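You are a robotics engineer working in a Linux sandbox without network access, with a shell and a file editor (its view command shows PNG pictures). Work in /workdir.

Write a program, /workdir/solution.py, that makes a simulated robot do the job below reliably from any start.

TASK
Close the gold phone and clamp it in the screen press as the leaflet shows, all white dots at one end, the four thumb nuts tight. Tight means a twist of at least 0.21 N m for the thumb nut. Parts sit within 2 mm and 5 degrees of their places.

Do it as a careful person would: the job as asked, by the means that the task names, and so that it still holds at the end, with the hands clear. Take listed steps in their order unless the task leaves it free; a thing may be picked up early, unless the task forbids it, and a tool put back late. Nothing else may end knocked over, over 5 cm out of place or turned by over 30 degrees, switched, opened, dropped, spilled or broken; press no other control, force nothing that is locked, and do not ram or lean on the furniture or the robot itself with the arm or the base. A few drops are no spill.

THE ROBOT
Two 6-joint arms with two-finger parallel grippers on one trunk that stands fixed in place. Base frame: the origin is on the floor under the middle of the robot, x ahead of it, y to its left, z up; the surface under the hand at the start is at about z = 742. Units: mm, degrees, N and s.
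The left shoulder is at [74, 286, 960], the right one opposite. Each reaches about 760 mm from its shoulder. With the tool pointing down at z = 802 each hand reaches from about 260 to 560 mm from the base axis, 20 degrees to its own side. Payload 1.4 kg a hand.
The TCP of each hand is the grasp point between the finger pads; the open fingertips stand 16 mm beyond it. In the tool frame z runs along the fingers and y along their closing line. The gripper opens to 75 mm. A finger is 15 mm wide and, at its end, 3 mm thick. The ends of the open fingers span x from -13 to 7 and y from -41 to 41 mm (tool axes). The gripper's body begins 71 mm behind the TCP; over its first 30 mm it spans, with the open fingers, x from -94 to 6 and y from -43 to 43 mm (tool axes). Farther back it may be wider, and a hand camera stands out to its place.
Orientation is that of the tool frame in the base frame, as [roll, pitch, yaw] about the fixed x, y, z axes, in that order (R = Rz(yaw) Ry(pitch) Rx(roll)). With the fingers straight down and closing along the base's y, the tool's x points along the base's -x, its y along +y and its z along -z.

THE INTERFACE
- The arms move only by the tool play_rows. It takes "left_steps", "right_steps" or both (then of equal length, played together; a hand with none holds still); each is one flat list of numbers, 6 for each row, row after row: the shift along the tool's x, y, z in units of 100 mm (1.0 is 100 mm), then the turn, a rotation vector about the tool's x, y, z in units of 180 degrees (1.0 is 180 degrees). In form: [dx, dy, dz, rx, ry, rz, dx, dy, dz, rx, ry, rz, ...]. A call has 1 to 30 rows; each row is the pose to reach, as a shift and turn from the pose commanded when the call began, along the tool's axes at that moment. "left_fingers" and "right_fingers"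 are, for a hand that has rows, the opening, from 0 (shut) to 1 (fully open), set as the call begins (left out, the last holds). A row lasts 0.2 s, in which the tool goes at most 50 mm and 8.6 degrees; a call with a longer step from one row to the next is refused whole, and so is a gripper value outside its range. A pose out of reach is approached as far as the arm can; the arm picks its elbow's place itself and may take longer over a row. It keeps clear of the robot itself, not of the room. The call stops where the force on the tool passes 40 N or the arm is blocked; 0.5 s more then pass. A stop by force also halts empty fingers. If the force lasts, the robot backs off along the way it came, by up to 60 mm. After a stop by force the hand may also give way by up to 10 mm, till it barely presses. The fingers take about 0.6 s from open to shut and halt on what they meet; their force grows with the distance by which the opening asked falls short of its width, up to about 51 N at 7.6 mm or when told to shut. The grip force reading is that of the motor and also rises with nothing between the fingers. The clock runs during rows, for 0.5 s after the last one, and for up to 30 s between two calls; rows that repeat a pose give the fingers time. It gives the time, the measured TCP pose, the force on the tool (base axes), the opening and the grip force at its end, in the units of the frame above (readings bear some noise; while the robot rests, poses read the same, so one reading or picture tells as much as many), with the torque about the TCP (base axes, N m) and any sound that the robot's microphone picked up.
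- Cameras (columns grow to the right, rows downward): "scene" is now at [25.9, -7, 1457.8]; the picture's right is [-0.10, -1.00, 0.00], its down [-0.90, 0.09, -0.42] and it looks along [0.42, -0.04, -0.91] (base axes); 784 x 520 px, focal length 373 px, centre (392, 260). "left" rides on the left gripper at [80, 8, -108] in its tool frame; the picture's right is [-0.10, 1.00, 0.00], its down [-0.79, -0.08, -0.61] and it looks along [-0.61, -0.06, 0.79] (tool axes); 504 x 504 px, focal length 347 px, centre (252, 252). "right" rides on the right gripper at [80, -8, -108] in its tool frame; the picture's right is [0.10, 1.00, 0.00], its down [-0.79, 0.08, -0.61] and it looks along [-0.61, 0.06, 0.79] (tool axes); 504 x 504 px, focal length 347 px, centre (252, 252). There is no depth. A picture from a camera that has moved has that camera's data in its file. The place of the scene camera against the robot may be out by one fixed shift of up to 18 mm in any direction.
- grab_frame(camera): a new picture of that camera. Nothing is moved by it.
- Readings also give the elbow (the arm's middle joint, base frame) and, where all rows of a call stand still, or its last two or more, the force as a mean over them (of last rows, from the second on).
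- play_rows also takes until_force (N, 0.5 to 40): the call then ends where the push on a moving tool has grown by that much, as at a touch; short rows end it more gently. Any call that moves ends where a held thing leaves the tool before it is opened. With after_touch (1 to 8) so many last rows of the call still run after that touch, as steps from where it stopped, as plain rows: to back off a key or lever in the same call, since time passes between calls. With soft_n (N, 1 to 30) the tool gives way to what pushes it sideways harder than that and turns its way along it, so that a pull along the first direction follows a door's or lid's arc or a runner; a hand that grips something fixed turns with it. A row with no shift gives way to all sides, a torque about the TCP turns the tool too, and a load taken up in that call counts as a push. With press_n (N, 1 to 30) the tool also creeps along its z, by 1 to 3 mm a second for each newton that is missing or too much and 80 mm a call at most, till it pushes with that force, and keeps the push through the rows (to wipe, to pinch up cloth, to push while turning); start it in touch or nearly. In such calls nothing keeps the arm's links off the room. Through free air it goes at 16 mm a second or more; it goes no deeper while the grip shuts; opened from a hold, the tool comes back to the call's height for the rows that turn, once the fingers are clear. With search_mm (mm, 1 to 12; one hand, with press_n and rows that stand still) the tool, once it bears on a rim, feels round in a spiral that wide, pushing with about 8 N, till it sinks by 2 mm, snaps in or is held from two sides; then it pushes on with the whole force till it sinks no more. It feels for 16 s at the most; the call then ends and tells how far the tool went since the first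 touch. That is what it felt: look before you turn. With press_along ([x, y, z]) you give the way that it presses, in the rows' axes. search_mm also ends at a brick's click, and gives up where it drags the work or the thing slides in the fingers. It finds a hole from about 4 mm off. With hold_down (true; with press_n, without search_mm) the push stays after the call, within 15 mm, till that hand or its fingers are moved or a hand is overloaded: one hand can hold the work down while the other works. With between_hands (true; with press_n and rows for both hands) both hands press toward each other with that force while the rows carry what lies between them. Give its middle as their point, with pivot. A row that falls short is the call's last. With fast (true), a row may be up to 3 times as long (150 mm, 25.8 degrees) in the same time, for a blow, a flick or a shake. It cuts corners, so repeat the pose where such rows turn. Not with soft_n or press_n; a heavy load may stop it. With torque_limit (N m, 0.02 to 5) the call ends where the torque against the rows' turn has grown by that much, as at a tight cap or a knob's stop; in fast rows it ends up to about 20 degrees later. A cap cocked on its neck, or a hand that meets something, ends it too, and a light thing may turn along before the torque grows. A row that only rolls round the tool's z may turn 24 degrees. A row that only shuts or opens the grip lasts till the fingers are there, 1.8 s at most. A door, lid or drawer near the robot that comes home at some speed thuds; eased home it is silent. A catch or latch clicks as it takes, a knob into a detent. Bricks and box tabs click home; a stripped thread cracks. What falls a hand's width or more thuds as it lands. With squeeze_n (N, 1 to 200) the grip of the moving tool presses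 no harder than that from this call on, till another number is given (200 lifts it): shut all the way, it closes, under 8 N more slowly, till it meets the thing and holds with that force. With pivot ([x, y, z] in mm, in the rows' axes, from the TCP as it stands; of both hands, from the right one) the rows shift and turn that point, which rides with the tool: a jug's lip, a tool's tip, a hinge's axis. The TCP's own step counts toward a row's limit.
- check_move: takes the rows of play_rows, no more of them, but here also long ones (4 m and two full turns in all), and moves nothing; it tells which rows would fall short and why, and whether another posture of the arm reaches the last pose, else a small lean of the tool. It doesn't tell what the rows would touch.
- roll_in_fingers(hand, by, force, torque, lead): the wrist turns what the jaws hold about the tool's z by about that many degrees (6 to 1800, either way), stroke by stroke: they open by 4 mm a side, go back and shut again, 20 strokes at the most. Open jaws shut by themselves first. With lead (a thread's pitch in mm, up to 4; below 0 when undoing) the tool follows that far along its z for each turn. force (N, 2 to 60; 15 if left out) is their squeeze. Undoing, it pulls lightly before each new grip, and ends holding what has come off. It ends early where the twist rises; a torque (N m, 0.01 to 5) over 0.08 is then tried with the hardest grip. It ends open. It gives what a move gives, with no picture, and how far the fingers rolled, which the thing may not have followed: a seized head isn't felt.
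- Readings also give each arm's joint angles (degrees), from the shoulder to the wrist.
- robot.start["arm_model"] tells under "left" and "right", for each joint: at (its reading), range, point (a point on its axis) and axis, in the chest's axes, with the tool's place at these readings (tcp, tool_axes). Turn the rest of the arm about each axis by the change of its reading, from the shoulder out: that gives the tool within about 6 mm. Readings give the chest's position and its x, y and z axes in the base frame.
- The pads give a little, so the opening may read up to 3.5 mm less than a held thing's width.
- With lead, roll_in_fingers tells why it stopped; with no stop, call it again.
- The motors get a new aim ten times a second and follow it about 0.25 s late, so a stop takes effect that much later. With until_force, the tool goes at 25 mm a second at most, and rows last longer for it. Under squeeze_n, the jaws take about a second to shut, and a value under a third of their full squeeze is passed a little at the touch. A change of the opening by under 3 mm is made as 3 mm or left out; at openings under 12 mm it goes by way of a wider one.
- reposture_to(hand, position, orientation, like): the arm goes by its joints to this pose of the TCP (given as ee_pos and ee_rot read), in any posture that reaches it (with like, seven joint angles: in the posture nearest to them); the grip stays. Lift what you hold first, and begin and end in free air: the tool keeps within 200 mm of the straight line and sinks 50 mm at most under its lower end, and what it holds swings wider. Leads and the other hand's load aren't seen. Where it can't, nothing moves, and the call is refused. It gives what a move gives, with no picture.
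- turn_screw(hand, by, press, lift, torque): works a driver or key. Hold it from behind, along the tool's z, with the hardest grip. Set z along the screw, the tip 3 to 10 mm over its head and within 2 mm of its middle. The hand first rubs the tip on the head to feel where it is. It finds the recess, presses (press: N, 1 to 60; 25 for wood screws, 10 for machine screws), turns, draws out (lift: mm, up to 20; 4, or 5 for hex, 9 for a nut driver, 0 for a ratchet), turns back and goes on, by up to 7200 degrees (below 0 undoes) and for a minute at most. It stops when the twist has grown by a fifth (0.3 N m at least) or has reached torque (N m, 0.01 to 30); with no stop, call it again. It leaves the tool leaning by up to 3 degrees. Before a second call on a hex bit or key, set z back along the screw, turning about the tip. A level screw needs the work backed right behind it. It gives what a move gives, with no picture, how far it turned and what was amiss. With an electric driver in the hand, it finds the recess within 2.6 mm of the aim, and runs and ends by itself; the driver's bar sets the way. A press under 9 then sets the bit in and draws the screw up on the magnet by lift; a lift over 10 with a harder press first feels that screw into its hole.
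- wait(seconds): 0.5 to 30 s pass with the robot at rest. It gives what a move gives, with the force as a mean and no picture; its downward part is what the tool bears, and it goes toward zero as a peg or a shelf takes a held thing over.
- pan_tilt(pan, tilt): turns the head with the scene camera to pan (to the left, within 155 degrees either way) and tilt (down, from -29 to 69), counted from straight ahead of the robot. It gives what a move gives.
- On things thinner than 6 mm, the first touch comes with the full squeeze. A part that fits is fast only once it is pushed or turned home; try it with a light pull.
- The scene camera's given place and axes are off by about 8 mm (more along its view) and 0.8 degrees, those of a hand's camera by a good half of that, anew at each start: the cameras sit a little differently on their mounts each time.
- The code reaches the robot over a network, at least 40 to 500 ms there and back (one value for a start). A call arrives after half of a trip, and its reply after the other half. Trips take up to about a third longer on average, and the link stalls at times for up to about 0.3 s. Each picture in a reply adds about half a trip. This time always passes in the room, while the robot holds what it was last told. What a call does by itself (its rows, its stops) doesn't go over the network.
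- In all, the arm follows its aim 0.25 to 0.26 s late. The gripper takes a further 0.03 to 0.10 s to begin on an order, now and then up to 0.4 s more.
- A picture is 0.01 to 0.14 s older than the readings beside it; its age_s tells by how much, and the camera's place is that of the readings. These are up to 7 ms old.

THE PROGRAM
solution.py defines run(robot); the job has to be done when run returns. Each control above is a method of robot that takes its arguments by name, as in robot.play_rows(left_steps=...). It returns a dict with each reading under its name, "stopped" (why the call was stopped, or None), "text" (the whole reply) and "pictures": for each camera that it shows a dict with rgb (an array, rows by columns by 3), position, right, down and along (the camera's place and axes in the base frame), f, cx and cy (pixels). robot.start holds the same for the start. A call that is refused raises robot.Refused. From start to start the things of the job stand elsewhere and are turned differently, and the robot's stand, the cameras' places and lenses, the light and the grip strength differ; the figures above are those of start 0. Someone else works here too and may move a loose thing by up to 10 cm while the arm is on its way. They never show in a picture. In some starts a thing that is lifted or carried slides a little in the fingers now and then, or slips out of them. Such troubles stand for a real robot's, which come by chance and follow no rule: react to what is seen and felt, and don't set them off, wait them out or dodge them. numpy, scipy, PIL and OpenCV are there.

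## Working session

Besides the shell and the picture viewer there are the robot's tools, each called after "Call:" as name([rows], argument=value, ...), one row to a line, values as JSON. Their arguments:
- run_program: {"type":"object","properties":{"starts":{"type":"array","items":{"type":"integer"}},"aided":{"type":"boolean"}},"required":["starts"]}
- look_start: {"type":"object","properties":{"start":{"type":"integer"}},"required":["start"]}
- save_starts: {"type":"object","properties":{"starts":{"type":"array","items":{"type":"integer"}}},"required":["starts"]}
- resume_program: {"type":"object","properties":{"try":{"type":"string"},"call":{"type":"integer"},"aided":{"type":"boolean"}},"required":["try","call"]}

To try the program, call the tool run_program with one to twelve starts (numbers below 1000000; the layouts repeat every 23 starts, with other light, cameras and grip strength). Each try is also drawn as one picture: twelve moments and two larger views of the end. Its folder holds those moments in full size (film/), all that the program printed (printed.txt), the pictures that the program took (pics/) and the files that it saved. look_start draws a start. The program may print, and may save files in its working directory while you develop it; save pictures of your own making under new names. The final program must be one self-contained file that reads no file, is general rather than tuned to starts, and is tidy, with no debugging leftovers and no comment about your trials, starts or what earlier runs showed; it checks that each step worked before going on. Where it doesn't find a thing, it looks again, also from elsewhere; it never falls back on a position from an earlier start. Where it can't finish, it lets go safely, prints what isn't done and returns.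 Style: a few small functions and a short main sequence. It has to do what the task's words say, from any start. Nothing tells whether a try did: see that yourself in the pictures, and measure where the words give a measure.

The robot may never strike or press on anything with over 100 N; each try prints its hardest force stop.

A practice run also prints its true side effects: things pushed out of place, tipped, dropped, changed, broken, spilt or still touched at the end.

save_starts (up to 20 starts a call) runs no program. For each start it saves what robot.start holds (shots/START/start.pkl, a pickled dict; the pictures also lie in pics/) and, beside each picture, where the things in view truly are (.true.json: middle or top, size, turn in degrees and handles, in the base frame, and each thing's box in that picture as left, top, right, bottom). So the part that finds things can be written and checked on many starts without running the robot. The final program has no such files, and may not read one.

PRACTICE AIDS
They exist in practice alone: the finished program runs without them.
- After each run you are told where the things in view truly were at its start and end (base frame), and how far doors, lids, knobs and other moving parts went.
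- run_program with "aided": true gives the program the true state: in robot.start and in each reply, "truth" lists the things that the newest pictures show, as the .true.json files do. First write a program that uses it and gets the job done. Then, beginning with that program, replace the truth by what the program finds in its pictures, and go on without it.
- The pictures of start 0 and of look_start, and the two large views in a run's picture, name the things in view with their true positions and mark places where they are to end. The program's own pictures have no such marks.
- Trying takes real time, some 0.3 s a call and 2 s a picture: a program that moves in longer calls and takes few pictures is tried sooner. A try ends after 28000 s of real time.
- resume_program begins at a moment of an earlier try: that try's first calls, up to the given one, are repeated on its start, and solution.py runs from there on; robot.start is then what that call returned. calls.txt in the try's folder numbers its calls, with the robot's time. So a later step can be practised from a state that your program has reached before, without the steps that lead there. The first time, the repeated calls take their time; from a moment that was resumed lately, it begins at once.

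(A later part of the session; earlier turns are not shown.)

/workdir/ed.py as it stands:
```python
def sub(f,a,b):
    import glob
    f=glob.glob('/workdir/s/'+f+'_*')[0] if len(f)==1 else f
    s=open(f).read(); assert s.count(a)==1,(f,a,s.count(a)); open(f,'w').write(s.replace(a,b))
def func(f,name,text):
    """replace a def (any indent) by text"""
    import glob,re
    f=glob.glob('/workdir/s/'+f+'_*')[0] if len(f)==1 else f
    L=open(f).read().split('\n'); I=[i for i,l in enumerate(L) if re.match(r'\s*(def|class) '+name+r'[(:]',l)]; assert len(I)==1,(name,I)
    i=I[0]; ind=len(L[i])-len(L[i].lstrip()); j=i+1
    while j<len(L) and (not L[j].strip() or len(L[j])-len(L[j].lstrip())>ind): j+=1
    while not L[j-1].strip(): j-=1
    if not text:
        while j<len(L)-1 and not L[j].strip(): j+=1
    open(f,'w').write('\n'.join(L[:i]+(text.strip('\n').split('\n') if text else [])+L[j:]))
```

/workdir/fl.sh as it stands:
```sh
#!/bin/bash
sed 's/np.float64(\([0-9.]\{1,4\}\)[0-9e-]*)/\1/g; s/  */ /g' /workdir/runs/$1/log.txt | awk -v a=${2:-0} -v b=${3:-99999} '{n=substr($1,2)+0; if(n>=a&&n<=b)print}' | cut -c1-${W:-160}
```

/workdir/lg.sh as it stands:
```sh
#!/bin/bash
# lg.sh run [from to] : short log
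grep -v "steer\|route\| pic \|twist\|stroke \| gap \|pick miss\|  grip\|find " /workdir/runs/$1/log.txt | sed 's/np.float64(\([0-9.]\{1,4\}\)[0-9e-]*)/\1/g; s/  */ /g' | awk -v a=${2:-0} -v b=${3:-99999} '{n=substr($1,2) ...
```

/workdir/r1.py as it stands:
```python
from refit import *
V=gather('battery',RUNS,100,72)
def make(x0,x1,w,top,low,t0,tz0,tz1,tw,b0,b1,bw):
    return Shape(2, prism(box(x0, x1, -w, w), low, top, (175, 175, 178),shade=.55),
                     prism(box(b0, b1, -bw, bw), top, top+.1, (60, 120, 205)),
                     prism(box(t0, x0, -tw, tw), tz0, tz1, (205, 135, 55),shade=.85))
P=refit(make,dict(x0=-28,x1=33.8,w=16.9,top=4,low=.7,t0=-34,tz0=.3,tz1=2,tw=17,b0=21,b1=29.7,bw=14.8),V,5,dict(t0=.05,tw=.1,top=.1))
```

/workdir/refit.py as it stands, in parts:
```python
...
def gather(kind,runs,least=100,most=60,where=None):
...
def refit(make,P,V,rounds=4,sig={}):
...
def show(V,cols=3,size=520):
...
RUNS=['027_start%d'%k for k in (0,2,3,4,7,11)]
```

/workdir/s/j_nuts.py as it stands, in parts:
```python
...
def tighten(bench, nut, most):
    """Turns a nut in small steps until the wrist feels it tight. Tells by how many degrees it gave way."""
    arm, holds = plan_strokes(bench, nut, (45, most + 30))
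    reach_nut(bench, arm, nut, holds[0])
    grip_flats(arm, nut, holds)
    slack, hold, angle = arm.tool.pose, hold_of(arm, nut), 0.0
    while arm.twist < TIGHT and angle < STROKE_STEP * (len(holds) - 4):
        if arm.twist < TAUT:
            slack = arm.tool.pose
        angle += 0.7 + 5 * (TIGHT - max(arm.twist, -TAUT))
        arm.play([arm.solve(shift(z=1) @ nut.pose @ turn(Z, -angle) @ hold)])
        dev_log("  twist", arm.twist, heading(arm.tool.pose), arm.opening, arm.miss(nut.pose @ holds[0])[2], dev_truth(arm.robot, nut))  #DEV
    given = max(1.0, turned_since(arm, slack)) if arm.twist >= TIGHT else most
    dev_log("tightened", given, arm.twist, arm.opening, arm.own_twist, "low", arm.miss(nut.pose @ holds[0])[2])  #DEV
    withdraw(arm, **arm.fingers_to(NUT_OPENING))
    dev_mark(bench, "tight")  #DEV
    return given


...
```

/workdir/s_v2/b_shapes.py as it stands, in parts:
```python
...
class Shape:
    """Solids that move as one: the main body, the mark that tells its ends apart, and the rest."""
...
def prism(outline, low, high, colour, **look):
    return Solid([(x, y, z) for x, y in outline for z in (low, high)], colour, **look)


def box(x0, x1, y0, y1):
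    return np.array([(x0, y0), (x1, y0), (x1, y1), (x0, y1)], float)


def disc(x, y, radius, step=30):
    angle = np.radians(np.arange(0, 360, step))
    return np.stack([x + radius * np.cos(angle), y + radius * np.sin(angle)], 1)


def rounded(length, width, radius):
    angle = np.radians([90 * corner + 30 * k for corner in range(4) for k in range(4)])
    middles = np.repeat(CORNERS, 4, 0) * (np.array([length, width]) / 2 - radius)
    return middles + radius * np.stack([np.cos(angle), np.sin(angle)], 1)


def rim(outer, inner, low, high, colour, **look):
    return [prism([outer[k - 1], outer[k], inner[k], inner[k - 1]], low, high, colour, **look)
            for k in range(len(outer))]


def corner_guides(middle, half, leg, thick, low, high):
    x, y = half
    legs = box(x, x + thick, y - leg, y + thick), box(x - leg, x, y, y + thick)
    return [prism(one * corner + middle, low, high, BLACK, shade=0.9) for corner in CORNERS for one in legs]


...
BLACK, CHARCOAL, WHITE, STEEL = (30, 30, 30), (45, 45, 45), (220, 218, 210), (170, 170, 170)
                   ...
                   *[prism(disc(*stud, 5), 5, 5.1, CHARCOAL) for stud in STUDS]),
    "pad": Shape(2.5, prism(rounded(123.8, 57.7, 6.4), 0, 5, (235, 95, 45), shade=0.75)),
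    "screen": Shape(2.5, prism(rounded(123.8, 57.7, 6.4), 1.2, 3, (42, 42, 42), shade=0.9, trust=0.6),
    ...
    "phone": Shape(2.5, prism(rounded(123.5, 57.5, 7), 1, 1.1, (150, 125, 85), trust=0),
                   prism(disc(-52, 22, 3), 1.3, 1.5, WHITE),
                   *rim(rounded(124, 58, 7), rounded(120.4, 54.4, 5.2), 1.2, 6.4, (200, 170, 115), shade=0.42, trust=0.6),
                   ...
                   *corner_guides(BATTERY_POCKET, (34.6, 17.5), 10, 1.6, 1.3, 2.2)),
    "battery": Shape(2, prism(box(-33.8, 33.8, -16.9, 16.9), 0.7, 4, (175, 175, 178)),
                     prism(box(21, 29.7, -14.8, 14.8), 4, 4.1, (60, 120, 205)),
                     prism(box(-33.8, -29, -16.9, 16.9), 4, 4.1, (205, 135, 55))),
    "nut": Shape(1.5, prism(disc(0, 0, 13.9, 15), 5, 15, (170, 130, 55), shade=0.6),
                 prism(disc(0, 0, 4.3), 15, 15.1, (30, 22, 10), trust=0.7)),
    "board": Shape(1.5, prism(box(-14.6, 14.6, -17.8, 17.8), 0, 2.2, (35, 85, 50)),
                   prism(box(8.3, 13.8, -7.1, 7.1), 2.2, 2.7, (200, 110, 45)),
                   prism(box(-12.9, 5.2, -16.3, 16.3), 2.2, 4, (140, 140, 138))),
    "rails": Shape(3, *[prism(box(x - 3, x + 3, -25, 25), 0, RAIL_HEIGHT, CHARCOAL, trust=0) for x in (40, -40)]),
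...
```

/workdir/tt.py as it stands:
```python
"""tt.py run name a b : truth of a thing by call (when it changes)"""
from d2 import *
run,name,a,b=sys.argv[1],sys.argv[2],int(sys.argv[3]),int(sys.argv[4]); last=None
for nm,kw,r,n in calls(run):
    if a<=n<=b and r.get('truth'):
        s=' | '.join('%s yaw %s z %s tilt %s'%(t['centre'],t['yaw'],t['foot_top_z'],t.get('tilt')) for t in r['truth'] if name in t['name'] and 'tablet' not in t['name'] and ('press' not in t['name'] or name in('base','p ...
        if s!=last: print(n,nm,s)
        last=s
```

View /workdir/pics/m.png

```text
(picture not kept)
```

```bash
cd /workdir && sed -i 's/(175, 175, 178),shade=.8)/(175, 175, 178),shade=.55)/; s/^show.*//' r1.py && python3 r1.py 2>&1 | tail -3 | head -2; cat > r2.py <<'E'
from refit import *
V=gather('board',RUNS+['027_start6'],100,70)
def make(x0,x1,w,h,o0,o1,ow,oh,c0,c1,cw,ch):
    return Shape(1.5, prism(box(x0, x1, -w, w), 0, h, (35, 85, 50)),
                   prism(box(o0, o1, -ow, ow), h, oh, (200, 110, 45)),
                   prism(box(c0, c1, -cw, cw), h, ch, (140, 140, 138)))
refit(make,dict(x0=-14.6,x1=14.6,w=17.8,h=2.2,o0=8.3,o1=13.8,ow=7.1,oh=2.7,c0=-12.9,c1=5.2,cw=16.3,ch=4),V,4,dict(x0=.2,x1=.2,w=.1,ch=.1))
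W=sorted(V,key=lambda v:v[3].match)[:18:6]
V=gather('phone',RUNS,200,72)
def make(L,Wd,t,top,low,gh,bx,by,bhx,bhy,ax,ahx,ahy,gt,dx,dy,dr):
    return Shape(2.5, prism(rounded(123.5, 57.5, 7), 1, 1.1, (150, 125, 85), trust=0),
                   prism(disc(dx, dy, dr), 1.3, 1.5, WHITE),
                   *rim(rounded(L, Wd, 7), rounded(L-2*t, Wd-2*t, 5.2), low, top, (200, 170, 115), shade=0.42, trust=0.6),
                   prism(rounded(116, 49.7, 3), 1.1, 1.3, (85, 85, 87), trust=0.3),
                   *corner_guides((bx,by), (bhx, bhy), 7, gt, 1.3, gh),
                   *corner_guides((ax,0), (ahx, ahy), 10, gt, 1.3, gh))
refit(make,dict(L=124,Wd=58,t=1.8,top=6.4,low=1.2,gh=2.2,bx=-39,by=-3,bhx=15.5,bhy=18.5,ax=20,ahx=34.6,ahy=17.5,gt=1.6,dx=-52,dy=22,dr=3),V,4,dict(L=.1,Wd=.1))
show(W+sorted(V,key=lambda v:-v[3].seen)[:9:3])
E
time python3 r2.py 2>&1 | tail -14
```

```text
match mean 0.981 low [0.9  0.92 0.93 0.93] rms 0.241
x0=-27.94(0.11) x1=33.67(0.15) w=16.89(0.04) top=4.01(0.09) low=0.70(0.94) t0=-34.00(0.05) tz0=0.98(0.19) tz1=2.84(0.13) tw=16.98(0.06) b0=21.64(0.14) b1=30.31(0.15) bw=14.90(0.09)
match mean 0.886 low [0.67 0.7  0.72 0.72] rms 0.354
match mean 0.897 low [0.69 0.72 0.73 0.74] rms 0.298
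match mean 0.899 low [0.71 0.73 0.73 0.74] rms 0.282
match mean 0.893 low [0.69 0.7  0.72 0.72] rms 0.283
x0=-14.79(0.13) x1=14.80(0.13) w=17.88(0.05) h=2.25(0.12) o0=8.49(0.14) o1=13.74(0.15) ow=7.17(0.07) oh=2.36(0.12) c0=-12.95(0.14) c1=5.04(0.13) cw=16.14(0.05) ch=3.98(0.08)
worst ['027_start3:32', '027_start2:35', '027_start0:33', '027_start6:30', '027_start6:17', '027_start4:30']
match mean 0.907 low [0.81 0.83 0.83 0.83] rms 0.327
match mean 0.908 low [0.8  0.82 0.83 0.83] rms 0.311
match mean 0.908 low [0.8  0.81 0.83 0.83] rms 0.310
match mean 0.909 low [0.8  0.81 0.83 0.83] rms 0.309
L=123.98(0.08) Wd=58.00(0.06) t=1.74(0.03) top=6.40(0.08) low=1.27(0.12) gh=2.29(0.12) bx=-39.11(0.07) by=-3.06(0.04) bhx=15.48(0.06) bhy=18.43(0.04) ax=20.04(0.07) ahx=34.61(0.07) ahy=17.44(0.05) gt=1.68(0.05) dx=-52.12(0.09) dy=22.15(0.08) dr=3.15(0.05)
worst ['027_start2:35', '027_start7:36', '027_start7:37', '027_start4:100', '027_start3:61', '027_start3:142']
real	1m5.308s
user	2m1.727s
sys	0m1.443s
```

View /workdir/pics/m.png

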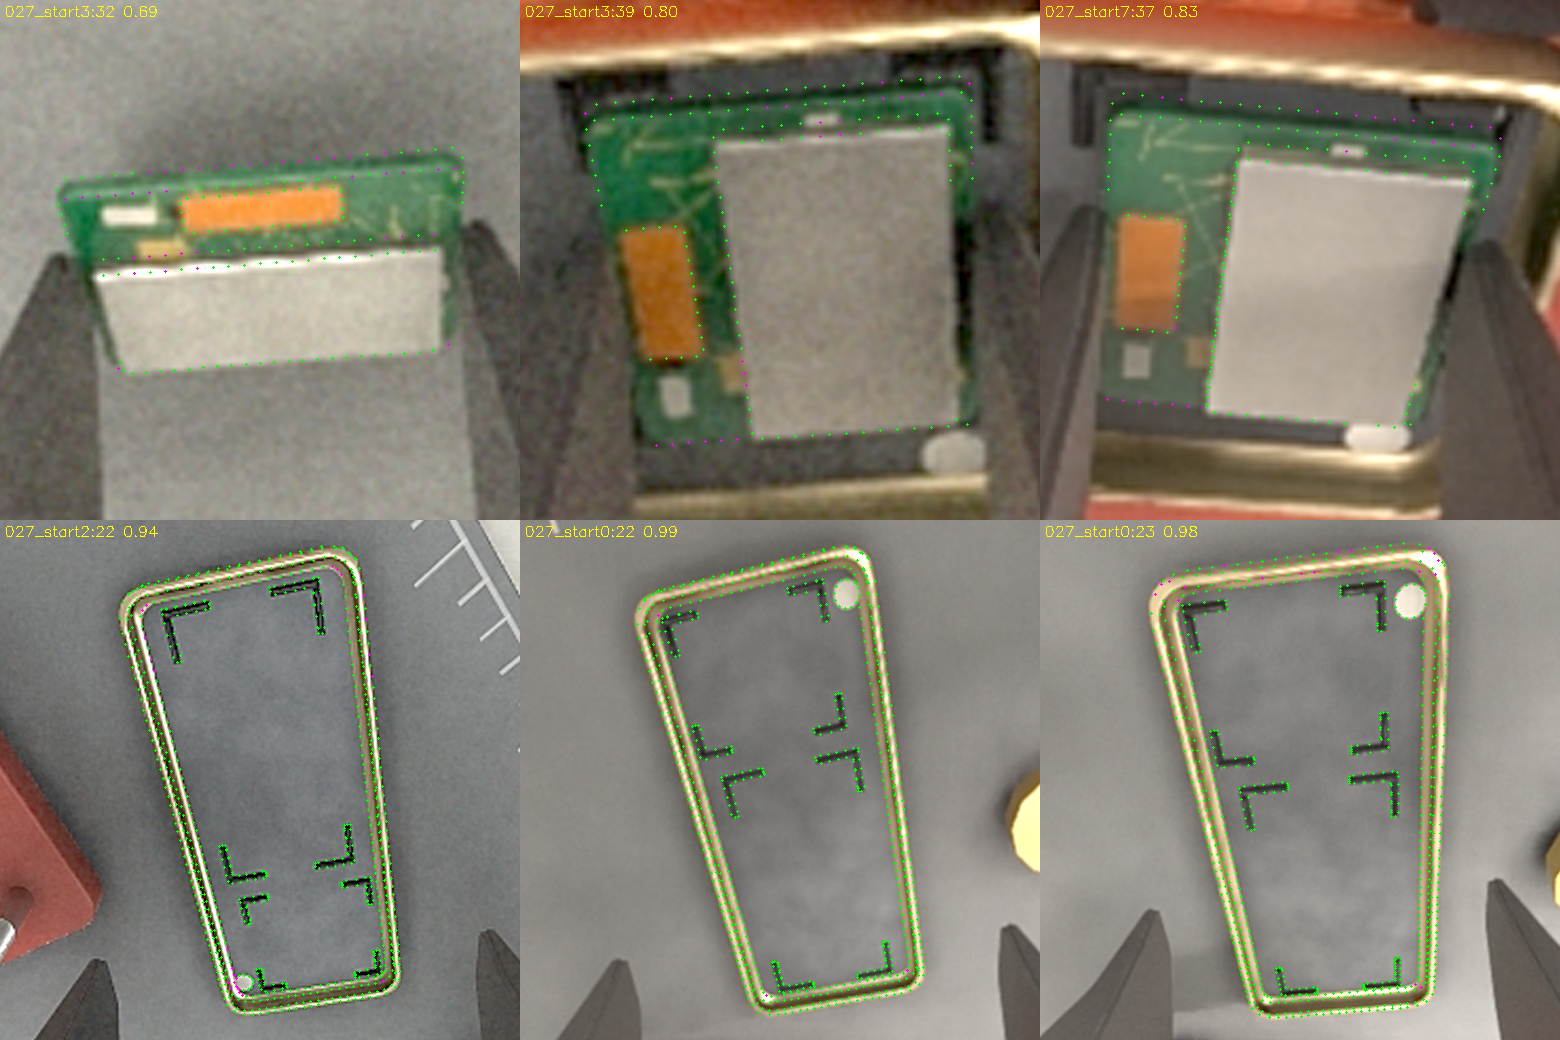

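```bash
cd /workdir && cat > r3.py <<'E'
from refit import *
V=gather('board',RUNS+['027_start6'],100,70)
def make(x0,x1,w,lo,h,o0,o1,ow,c0,c1,cw,ch):
    return Shape(1.5, prism(box(x0, x1, -w, w), lo, h, (35, 85, 50),shade=.75),
                   prism(box(o0, o1, -ow, ow), h, h+.2, (200, 110, 45)),
                   prism(box(c0, c1, -cw, cw), h, ch, (150, 148, 142),shade=.5))
refit(make,dict(x0=-14.8,x1=14.8,w=17.9,lo=.4,h=2.2,o0=8.5,o1=13.8,ow=7.1,c0=-12.9,c1=5.1,cw=16.2,ch=4),V,3,dict(x0=.2,x1=.2,w=.1,ch=.1))
V=gather('screen',RUNS,60,72)
def make(L,W,lo,h,dx,dy,dr,s0,s1,sw):
    return Shape(2.5, prism(rounded(L, W, 6.4), lo, h, (42, 42, 42), shade=0.9, trust=0.6),
                    prism(disc(dx, dy, dr), h, h+.1, WHITE, trust=3),
                    prism(box(s0, s1, -sw, sw), h, h+.1, (150, 150, 150), trust=2))
refit(make,dict(L=123.8,W=57.7,lo=1.2,h=3,dx=-56,dy=18,dr=3.3,s0=-57,s1=-55.1,sw=5.6),V,3,dict(L=.2,W=.2,h=.1))
V=gather('pad',RUNS,100,60)
def make(L,W,lo,h,r):
    return Shape(2.5, prism(rounded(L, W, r), lo, h, (235, 95, 45), shade=0.75))
refit(make,dict(L=123.8,W=57.7,lo=0,h=5,r=6.4),V,3,dict(L=.2,W=.2,h=.1))
V=gather('nut',RUNS,50,72)
def make(r,lo,h,hr):
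    return Shape(1.5, prism(disc(0, 0, r, 15), lo, h, (170, 130, 55), shade=0.6),
                 prism(disc(0, 0, hr), h, h+.1, (30, 22, 10), trust=0.7))
refit(make,dict(r=13.9,lo=5,h=15,hr=4.3),V,3,dict(r=.2,h=.1))
E
time python3 r3.py 2>&1 | grep -v worst | tail -22
```

```text
match mean 0.907 low [0.72 0.73 0.78 0.79] rms 0.276
match mean 0.908 low [0.72 0.74 0.79 0.79] rms 0.264
match mean 0.908 low [0.72 0.75 0.79 0.79] rms 0.262
x0=-14.85(0.13) x1=14.85(0.13) w=17.91(0.05) lo=0.33(0.15) h=2.33(0.12) o0=8.46(0.14) o1=13.71(0.14) ow=7.17(0.07) c0=-12.99(0.13) c1=5.08(0.13) cw=16.15(0.05) ch=3.99(0.09)
match mean 0.867 low [0.69 0.7  0.7  0.72] rms 0.286
match mean 0.866 low [0.69 0.71 0.71 0.72] rms 0.273
match mean 0.865 low [0.69 0.71 0.71 0.71] rms 0.272
L=123.82(0.17) W=57.70(0.11) lo=1.14(0.21) h=3.01(0.09) dx=-56.01(0.13) dy=18.09(0.09) dr=3.27(0.04) s0=-56.88(0.13) s1=-55.01(0.13) sw=5.58(0.12)
match mean 0.948 low [0.75 0.81 0.81 0.81] rms 0.240
match mean 0.980 low [0.84 0.87 0.89 0.9 ] rms 0.189
match mean 0.981 low [0.84 0.88 0.89 0.9 ] rms 0.174
L=123.85(0.13) W=57.82(0.08) lo=1.14(0.17) h=4.98(0.09) r=6.55(0.17)
match mean 0.943 low [0.73 0.77 0.79 0.8 ] rms 0.286
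match mean 0.946 low [0.72 0.77 0.79 0.8 ] rms 0.274
match mean 0.946 low [0.74 0.77 0.79 0.8 ] rms 0.274
r=13.82(0.04) lo=4.93(0.14) h=15.01(0.09) hr=4.17(0.09)
real	0m46.927s
user	1m10.270s
sys	0m1.801s
```

```bash
cd /workdir && ./lg.sh 027_start4 | grep "behind\|tightened" | cut -c1-70 | awk '{printf "%s | ", $0} NR%3==0{print ""}' | sed 's/tightened//g'; echo; python3 nplot.py 027_start4 900 2>&1 | tail -3
```

```text
[780 1178s] behind -0.01 0.82 | [846 1320s] behind 0.22 0.75 | [912 1461s] behind 0.13 0.66 | 
[1128 1818s] behind 0.56 0.92 | [1156 1849s]  30 0.24 24.80 0.10 low 0.33 | [1190 1888s]  18.42 0.36 25.10 0.10 low -0.25 | 
```

```bash
cd /workdir && python3 - <<'E' 2>&1 | tail
from ed import *
sub('b','''Shape(2, prism(box(-33.8, 33.8, -16.9, 16.9), 0.7, 4, (175, 175, 178)),
                     prism(box(21, 29.7, -14.8, 14.8), 4, 4.1, (60, 120, 205)),
                     prism(box(-33.8, -29, -16.9, 16.9), 4, 4.1, (205, 135, 55))),''','''Shape(2, prism(box(-33.6, 33.6, -16.8, 16.8), 1.1, 2.7, STEEL, trust=0),
                     prism(box(21.6, 30.3, -14.9, 14.9), 4, 4.1, (60, 120, 205)),
                     prism(box(-27.9, 33.7, -16.9, 16.9), 0.7, 4, (175, 175, 178), shade=0.55),
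                     prism(box(-34, -27.9, -17, 17), 1, 2.8, (205, 135, 55), shade=0.85)),''')
sub('b','''prism(box(-14.6, 14.6, -17.8, 17.8), 0, 2.2, (35, 85, 50)),
                   prism(box(8.3, 13.8, -7.1, 7.1), 2.2, 2.7, (200, 110, 45)),
                   prism(box(-12.9, 5.2, -16.3, 16.3), 2.2, 4, (140, 140, 138))),''','''prism(box(-14.85, 14.85, -17.9, 17.9), 0.3, 2.3, (35, 85, 50), shade=0.75),
                   prism(box(8.45, 13.7, -7.2, 7.2), 2.3, 2.5, (200, 110, 45)),
                   prism(box(-13, 5.1, -16.15, 16.15), 2.3, 4, (150, 148, 142), shade=0.5)),''')
sub('b','prism(rounded(123.8, 57.7, 6.4), 0, 5, (235, 95, 45), shade=0.75)','prism(rounded(123.8, 57.8, 6.5), 1.1, 5, (235, 95, 45), shade=0.75)')
sub('b','prism(disc(-52, 22, 3), 1.3, 1.5, WHITE)','prism(disc(-52.1, 22.1, 3.15), 1.3, 1.5, WHITE)')
sub('b','disc(0, 0, 13.9, 15)','disc(0, 0, 13.8, 15)')
sub('b','disc(0, 0, 4.3)','disc(0, 0, 4.2)')
E
./lg.sh 027_start4 912 1130 | cut -c1-120 | head; ./fl.sh 027_start4 960 1010 | cut -c1-120 | head -42;  grep MARK runs/027_start4/log.txt | tr '\n' ' ' | sed 's/MARK//g'
```

```text
[912 1461s] behind 0.13 0.66
[913 1464s] MARK run down
[913 1464s] plan nut right direct off -10 az -165 lean 40 0.82 0.54 1.63 [ 9. 69. 41. 36. -1. -0.] [28. 61. 43. 42. -9. 
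[928 1488s] held [ 2.59 -0.02 1.69 -0.23 0.41 0.09] 0.80
[934 1496s] second look [0.71, 0.49] [0.70, 0.56]
[951 1518s] second look [0.75, 0.52] [0.82, 0.60]
[951 1518s] misfit nut [ 3.7 1.84 7.25 -0.17 0.15 0.15] 0.83
[956 1524s] second look [0.77, 0.60] [0.84, 0.67]
[969 1540s] second look [0.73, 0.53] [0.81, 0.54]
[969 1540s] misfit nut [-0.18 -0.08 0.58 -0.26 0.07 0.18] 0.81
[960 1529s] steer [ 0.59 -0.42 0.91 0.46 -0.67 -0.02]
[961 1531s] steer [ 0.19 0.38 0.89 0.58 -0.57 0.11]
[961 1531s] steer [ 0.2 0.38 -4.11 0.58 -0.57 0.11]
[962 1532s] steer [-1.23 -0.76 -5.03 0.22 -0.23 0.03]
[963 1533s] steer [ 0.09 -0.07 -1.51 0.47 -0.67 -0.02]
[963 1533s] steer [ 0.1 -0.07 -6.31 0.47 -0.67 -0.02]
[964 1535s] steer [ 0.47 -0.16 -3.72 0.59 -0.95 -0.08]
[965 1536s] steer [ 0.37 -0.34 -1.67 0.59 -0.83 -0.02]
[966 1537s] steer [ 0.27 -0.14 -1.44 0.64 -0.91 0.09]
[967 1538s] steer [ 0.66 -0.55 -1.43 0.65 -0.9 -0.11]
[969 1540s] pic 178 mat:1.00/6 robot:0.94/45 robot:0.92/45 base:0.53/67 plate:0.63/99 nut:0.93/67 nut:0.74/58
[969 1540s] pic 178 mat:1.00/5 robot:0.93/46 robot:0.92/45 base:0.55/67 plate:0.63/99 nut:0.93/67 nut:0.81/52
[969 1540s] second look [0.73, 0.53] [0.81, 0.54]
[969 1540s] misfit nut [-0.18 -0.08 0.58 -0.26 0.07 0.18] 0.81
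[972 1543s] pic 179 mat:0.94/6 robot:0.92/53 robot:0.89/52 base:0.80/53 plate:0.61/110 nut:0.96/68 nut:0.89/68
[972 1543s] misfit nut [ 0.08 0.19 0.7 -0.36 0.42 0.21] 0.89
[972 1543s] MARK nut
[972 1543s] strokes 0.33 left 7 32.00
[972 1543s] route 3.00 0.00 6.01 [ 6.01 91.95]
[973 1548s] route 22.00 1.30 27.45 [65.85 27.45]
[975 1553s] pic 180 mat:0.72/11 robot:0.95/52 robot:0.92/42 plate:0.79/56 nut:0.91/77 nut:0.95/73
[976 1555s] steer [-0.23 0.9 -1.22 0.11 0.07 0.35]
[977 1557s] steer [ 0.09 -1.1 1.82 -0.41 0.01 0.14]
[978 1558s] steer [-1.59 -0.09 0.74 0.06 0.38 0. ]
[979 1560s] stroke 45.00 45.50 27.00 0.00 [-1. -1.69 -1.85 -0.39 0.3 -0.5 ] true yaw -46 z 798 [790.0, 805.0] plate [510
[981 1563s] steer [-1. 1.7 -2. 0.23 0.37 0.01]
[982 1565s] stroke 45.00 90.65 27.00 0.04 [-2.12 -3.24 1.23 -0.75 0.12 -0.85] true yaw -91 z 798 [790.0, 805.0] plate [5
[983 1567s] steer [-0.51 0.8 -0.85 0.13 0.17 0.06]
[984 1569s] stroke 45.00 136.25 27.00 0.01 [-0.8 -1.57 0.51 -0.42 0.49 -0.4 ] true yaw -135 z 797 [790.0, 805.0] plate [
[985 1571s] steer [-2.82 1.64 -4.89 0.32 0.37 -0.14]
[986 1572s] steer [-0.13 -0.39 0.11 0.01 -0.21 -0.09]
[987 1574s] stroke 45.00 181.76 25.40 -0.02 [ 1.35 -1.87 0.74 -0.64 -0.34 -0.48] true yaw -165 z 797 [790.0, 805.0] plat
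[988 1576s] steer [-0.71 0.99 -2.88 0.05 0.38 0.2 ]
[989 1577s] steer [-0.3 0.21 0.6 -0.14 0.1 -0.1 ]
[990 1580s] stroke 45.00 227.42 25.40 0.03 [-0.4 -2.17 5.12 -0.73 -0.09 -0.34] true yaw 150 z 797 [790.0, 805.0] plate [
[992 1582s] steer [ 0.9 -0.61 3.26 -0.07 -0.11 -0.04]
[993 1583s] steer [-0.99 0.3 -0.13 0.22 0.27 -0.09]
[994 1586s] stroke 45.00 272.78 25.40 -0.00 [-0.5 -2.15 0.95 -0.41 0.18 -0.64] true yaw 105 z 797 [790.0, 805.0] plate [
[995 1588s] steer [-0.91 1.6 -2.69 0.14 0.37 0.15]
[996 1589s] steer [-0. 0.3 -0.74 -0.3 0.21 -0. ]
[997 1592s] stroke 45.00 318.11 25.40 0.04 [-0.76 -1.88 1.1 -0.44 0.36 -0.66] true yaw 61 z 797 [789.0, 804.0] plate [50
[998 1593s] steer [-1.21 0.49 -3.95 0.14 0.37 0.05]
[30 66s]  calibrated [41 84s]  trouble [102 164s]  pad [110 180s]  trouble [168 278s]  phone [211 348s]  board [270 442s]  battery [336 528s]  battery [396 603s]  battery [475 705s]  trouble [511 756s]  battery [585 866s]  screen [604 893s]  pad [637 937s]  plate [688 1003s]  nut [781 1180s]  run down [810 1223s]  nut [847 1323s]  run down [879 1369s]  nut [913 1464s]  run down [972 1543s]  nut [1129 1820s]  run down [1157 1851s]  tight [1191 1890s]  tight 
```

```bash
cd /workdir && ./lg.sh 027_start5 110 260 | cut -c1-150 | head -24; python3 tt.py 027_start5 board 100 260 | tail -6;  ./lg.sh 027_start6 120 260 | cut -c1-140 | grep -v "TROUBLE the left\|MARK"| head -30; grep "pick miss\|  grip" runs/027_start6/log.txt | tail -14 | cut -c1-100
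```

```text
[123 190s] misfit phone [ 0.36 -0.43 0.18 0.12 -0.11 0.06] 0.90
[126 193s] misfit phone [ 0.43 -0.42 0.68 0.3 -0.09 0.07] 0.93
[126 193s] MARK phone
[126 193s] push board left 38.39 35.79 [ 20.28 -35. -3.19] [38.92 18.28 -0. ] -94.96 48.00 [-34. 74. 43. 13. 7. 98.] 0.00
[126 193s] push board right 39.69 38.35 [ 31.97 -22.38 -2.08] [24.56 35.29 -0. ] -103.87 55.00 [ 24. 67. 58. 2. 2. -47.] 0.00
[129 199s] TROUBLE the board is not where it was
[129 199s] MARK trouble
[136 212s] push board left 38.33 35.71 [ 20.22 -35.09 -2.46] [38.74 18.66 -0. ] -94.40 48.00 [-34. 74. 43. 13. 7. 98.] 0.00
[136 212s] push board right 39.31 37.93 [ 31.92 -22.43 -2.32] [24.22 35.53 -0. ] -103.31 55.00 [ 24. 68. 58. 2. 2. -47.] 0.00
[139 221s] TROUBLE the board is not where it was
[139 221s] MARK trouble
[142 226s] push board left 45.90 43.84 [-10.22 -29.8 -2.02] [25.25 24.24 -0. ] -70.29 62.00 [-47. 84. 35. -3. -8. 88.] 0.00
[142 226s] push board right 43.70 42.21 [-10.22 29.8 -1.97] [-25.25 -24.24 -0. ] -22.04 55.00 [ 25. 66. 61. 2. 21. -33.] -0.59
[146 238s] second look [0.14] [0.08]
[146 238s] TROUBLE the board is not where it was
[146 238s] MARK trouble
[149 244s] push board left inf 37.93 [ 25.05 -18.37 -2.09] [20.18 28.6 -0. ] -104.23 15.00 [-26. 78. 18. 67. 4. -71.] -0.03
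[149 244s] push board right 40.17 37.93 [ 31.97 -22.38 -2.05] [24.79 35.14 -0. ] -104.23 55.00 [ 24. 68. 57. 2. 3. -47.] 0.00
[167 272s] MARK pushed
[167 272s] push board left 40.26 36.14 [ 20.22 -35.1 -2.32] [38.61 18.94 -0. ] -93.99 48.00 [-34. 75. 42. 13. 7. 98.] 0.00
[167 272s] push board right 39.58 38.05 [ 31.92 -22.44 -2.24] [23.96 35.7 -0. ] -102.90 55.00 [ 24. 68. 56. 2. 2. -47.] 0.00
[186 304s] MARK pushed
[186 304s] push board left 41.28 38.23 [ 31.92 -22.44 -2.27] [24.39 35.41 -0. ] -103.58 55.00 [-33. 81. 28. 14. 8. 58.] -0.11
[186 304s] push board right 39.87 38.23 [ 31.92 -22.44 -2.27] [24.39 35.41 -0. ] -103.58 55.00 [ 24. 69. 54. 3. 2. -47.] 0.00
162 play_rows [701.0, -40.0, 744.0] yaw -95.0 z [740.0, 748.0] tilt 4
181 play_rows [704.0, -36.0, 744.0] yaw -95.0 z [740.0, 748.0] tilt 4
198 play_rows [706.0, -35.0, 744.0] yaw -95.0 z [740.0, 748.0] tilt 4
217 play_rows [710.0, -32.0, 744.0] yaw -95.0 z [740.0, 747.0] tilt 4
249 play_rows [712.0, -29.0, 744.0] yaw -95.0 z [740.0, 747.0] tilt 4
250 play_rows [712.0, -30.0, 744.0] yaw -95.0 z [740.0, 747.0] tilt 4
[129 278s] plan board right via off 10 az -0 lean 40 0.77 0.03 3.04 [30. 66. 45. 21. 7. 5.] [ 54. 39. 101. -7. 7. 5.]
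[132 287s] swinging [-0.41 1.21 1.51 -0.39 0.07 -0.01]
[144 307s] held [-0.9 -0.19 1.03 -0.41 -0.02 0.08] 0.72
[152 323s] second look [0.54, 0.90] [0.55, 0.90]
[154 328s] plan board left direct off 0 az -0 lean 0 0.01 0.03 0.04 [-29. 44. 84. 54. -2. -73.] [-21. 36. 91. 55. -1. 104.]
[164 349s] held [-0.05 -0.03 0.07 0.06 0.35 0.28] 0.84
[165 353s] STOPPED stopped in row 3 (left hand): the held thing left the tool; the commanded pose is now the measured one
[172 365s] plan board left direct off 0 az -0 lean 0 0.01 0.03 0.04 [-29. 44. 83. 54. -2. -74.] [-21. 36. 91. 55. -1. 104.]
[181 385s] held [ 1.45 -0.01 0.28 0.07 0.55 0.29] 0.85
[182 388s] STOPPED stopped in row 3 (left hand): the held thing left the tool; the commanded pose is now the measured one
[189 400s] plan board left direct off 0 az -0 lean 0 0.01 0.03 0.04 [-29. 44. 84. 54. -2. -73.] [-21. 36. 91. 55. -2. 104.]
[200 423s] held [-0.19 0.07 1.13 0.53 0.63 0.28] 0.85
[202 430s] STOPPED stopped in row 7 (left hand): the held thing left the tool; the commanded pose is now the measured one
[209 442s] plan board left direct off 0 az -0 lean 0 0.01 0.03 0.04 [-29. 43. 85. 54. -2. -60.] [-21. 36. 91. 55. -2. 104.]
[218 461s] held [-0.24 0. 0.92 -0.02 0.44 0.27] 0.84
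[220 471s] STOPPED stopped in row 21 (left hand): the held thing left the tool; the commanded pose is now the measured one
[238 511s] plan board left via off 8 az -0 lean 32 0.65 0.03 2.62 [ 1. 46. 81. 33. -21. -40.] [-29. 16. 138. -5. -0. 3.]
[242 523s] second look [0.51, 0.94] [0.49, 0.95]
[244 528s] second look [0.44, 0.92] [0.44, 0.92]
[251 545s] TROUBLE the board was not gripped
[142 305s]   pick miss [-0.61 -1.01  0.29 -0.56  0.05  0.02]
[143 307s]   grip board 35.60 35.00
[162 347s]   pick miss [-0.96 -0.14 -0.    0.09  0.05  0.24]
[163 349s]   grip board 35.60 35.20
[179 382s]   pick miss [ 1.25  0.27  0.15  0.24 -0.09  0.14]
[180 385s]   grip board 35.60 35.20
[198 421s]   pick miss [-0.86  0.54  1.08  0.73  0.21  0.18]
[199 423s]   grip board 35.60 35.20
[216 459s]   pick miss [ 1.12 -1.12  0.5  -0.   -0.39  0.06]
[217 461s]   grip board 35.60 35.20
[250 541s]   pick miss [ 0.53 -0.8  -1.39 -0.06  0.11  0.02]
[251 545s]   grip board 35.60 0.00
[305 674s]   pick miss [ 0.12 -0.24 -0.98 -0.24 -0.2   0.05]
[306 679s]   grip board 35.60 0.00
```

```bash
cd /workdir && cat > slips.py <<'E'
"""slips.py runprefix... : every lift and whether it slipped"""
import sys,glob,re
for p in sys.argv[1:]:
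  for d in sorted(glob.glob(f'/workdir/runs/{p}*')):
    out=[];plan=None
    for l in open(d+'/log.txt'):
        m=re.search(r'plan (\w+) (\w)\w+ \w+ off \S+ az \S+ lean (\d+)',l)
        if m: plan=m[1][:3]+m[3]
        m=re.search(r'held \[\s*(\S+)\s+\S+\s+(\S+)',l)
        if m and plan: out.append(plan+'(%.1f)'%float(m[2]))
        if 'TROUBLE' in l and ('held thing' in l or 'slipped' in l) and out: out[-1]+='!!'+''.join(re.findall(r'row (\d+)',l)[:1])
    print(d[14:],' '.join(out))
E
python3 slips.py 023 027; python3 tt.py 027_start6 board 162 222 | cut -c1-90
```

```text
023_start0 pad8(0.3) pho24(-0.1) pho8(0.6)!!23 pho8(2.2) boa40(0.0) boa0(0.2) bat0(-0.4) bat8(0.2) scr32(3.2)
023_start1 pad8(0.7) pho24(0.4) pho8(1.3) boa0(1.1) bat8(0.7) scr40(0.5) scr8(-0.2) pad8(0.8) pla0(1.8) nut24(1.4) nut8(1.2) nut40(1.3) nut40(-0.2)
023_start11 pad8(-0.2)!!12 pad8(1.5) pho40(0.6) pho8(0.3) boa16(0.8) boa0(-0.1) bat8(-0.0) scr40(1.2) scr8(-0.4)!!10 scr8(0.2) pad8(-0.4) pad8(0.1) pla0(1.0) nut24(0.7)!!5 nut24(0.3) nut24(0.7) nut32(0.6) nut32(0.3) nut24(1.3)
023_start5 pad8(0.4) pho40(1.3) pho0(1.1)
023_start6 pad0(0.2) pho32(1.0) pho0(0.7)!!4 pho0(1.1) boa40(0.3) boa0(-0.3)!!3 boa0(0.6) bat8(1.2) bat0(0.7) bat0(1.4) bat0(0.4) bat0(1.6) bat0(1.3) bat0(1.1) bat0(0.6) bat0(0.6) bat0(1.1)
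023_start7 pad8(1.9) pho40(0.5) pho8(1.2) boa24(0.8) bat8(0.4) scr40(-0.1) scr16(-0.1) scr8(-0.2) pad16(0.3) pad8(1.3) pla0(0.1) nut24(-0.0) nut0(2.8) nut0(1.6) nut48(0.5)
027_start0 pad8(-0.1) pho24(-0.3) pho8(0.5) boa40(-0.2) boa0(-0.3) bat0(-0.5) bat8(0.1) scr32(2.0) scr8(-0.2)
027_start11 pad8(-0.1) pho40(0.9) pho8(0.4) boa16(1.0) boa0(-0.3) bat8(-0.1) bat8(-0.0) bat8(0.3) scr40(1.1) scr8(-0.6)!!4 scr8(-0.5) pad8(-0.3) pad8(0.1) pla0(1.2) pla0(1.4) nut24(3.1) nut8(0.9) nut32(0.8) nut32(-0.8)
027_start2 pad8(0.5) pho24(1.1) pho0(0.9) boa16(-0.3) bat0(0.8) bat0(0.2) scr32(1.6) scr0(-0.2) pad0(0.5) pla0(1.8) nut0(1.1) nut0(0.4) nut32(0.9) nut48(-0.0)
027_start3 pad8(-0.1) pho48(0.1) pho8(0.1) boa24(-0.1) boa8(-0.0) bat16(1.1)!!4 bat16(1.9) bat16(-0.3) bat16(-0.2) bat16(0.1) bat16(0.8) bat16(-0.0) bat16(1.0) bat16(0.8) bat16(-0.3)
027_start4 pad16(0.1)!!12 pad16(1.5) pho48(1.4) pho16(0.8) boa8(0.2) boa8(-0.2) bat8(1.1) bat16(0.0) bat16(0.1) bat16(0.7) bat16(0.4) bat16(0.6) scr48(0.7) scr16(-0.4) pad16(0.5) pla16(1.5) nut24(2.0) nut24(1.2) nut24(1.4) nut40(1.7)
027_start5 pad8(0.8) pho40(1.8) pho0(0.9)
027_start6 pad0(0.8) pho32(1.7) pho0(1.0) boa40(1.0) boa0(0.1)!!3 boa0(0.3)!!3 boa0(1.1)!!7 boa0(0.9)!!21
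027_start7 pad8(0.9) pho40(1.5) pho8(0.9) boa16(0.4) bat8(0.1) scr40(1.4) scr8(-0.8) pad16(-0.2) pad0(0.3) pla0(0.6) nut24(0.5) nut0(2.0) nut0(0.5) nut48(-0.1)
162 play_rows [378.0, 78.0, 744.0] yaw -135.0 z [742.0, 746.0] tilt 0
163 play_rows [379.0, 77.0, 744.0] yaw -135.0 z [742.0, 746.0] tilt 0
165 play_rows [377.0, 78.0, 744.0] yaw -135.0 z [742.0, 746.0] tilt 0
199 play_rows [378.0, 77.0, 744.0] yaw -135.0 z [742.0, 746.0] tilt 0
201 play_rows [379.0, 77.0, 774.0] yaw -135.0 z [772.0, 776.0] tilt 0
202 play_rows [368.0, 89.0, 744.0] yaw -148.0 z [742.0, 746.0] tilt 0
217 play_rows [367.0, 89.0, 744.0] yaw -148.0 z [742.0, 746.0] tilt 0
219 play_rows [366.0, 90.0, 774.0] yaw -148.0 z [771.0, 776.0] tilt 0
220 play_rows [389.0, 205.0, 772.0] yaw 92.0 z [758.0, 786.0] tilt 43
```

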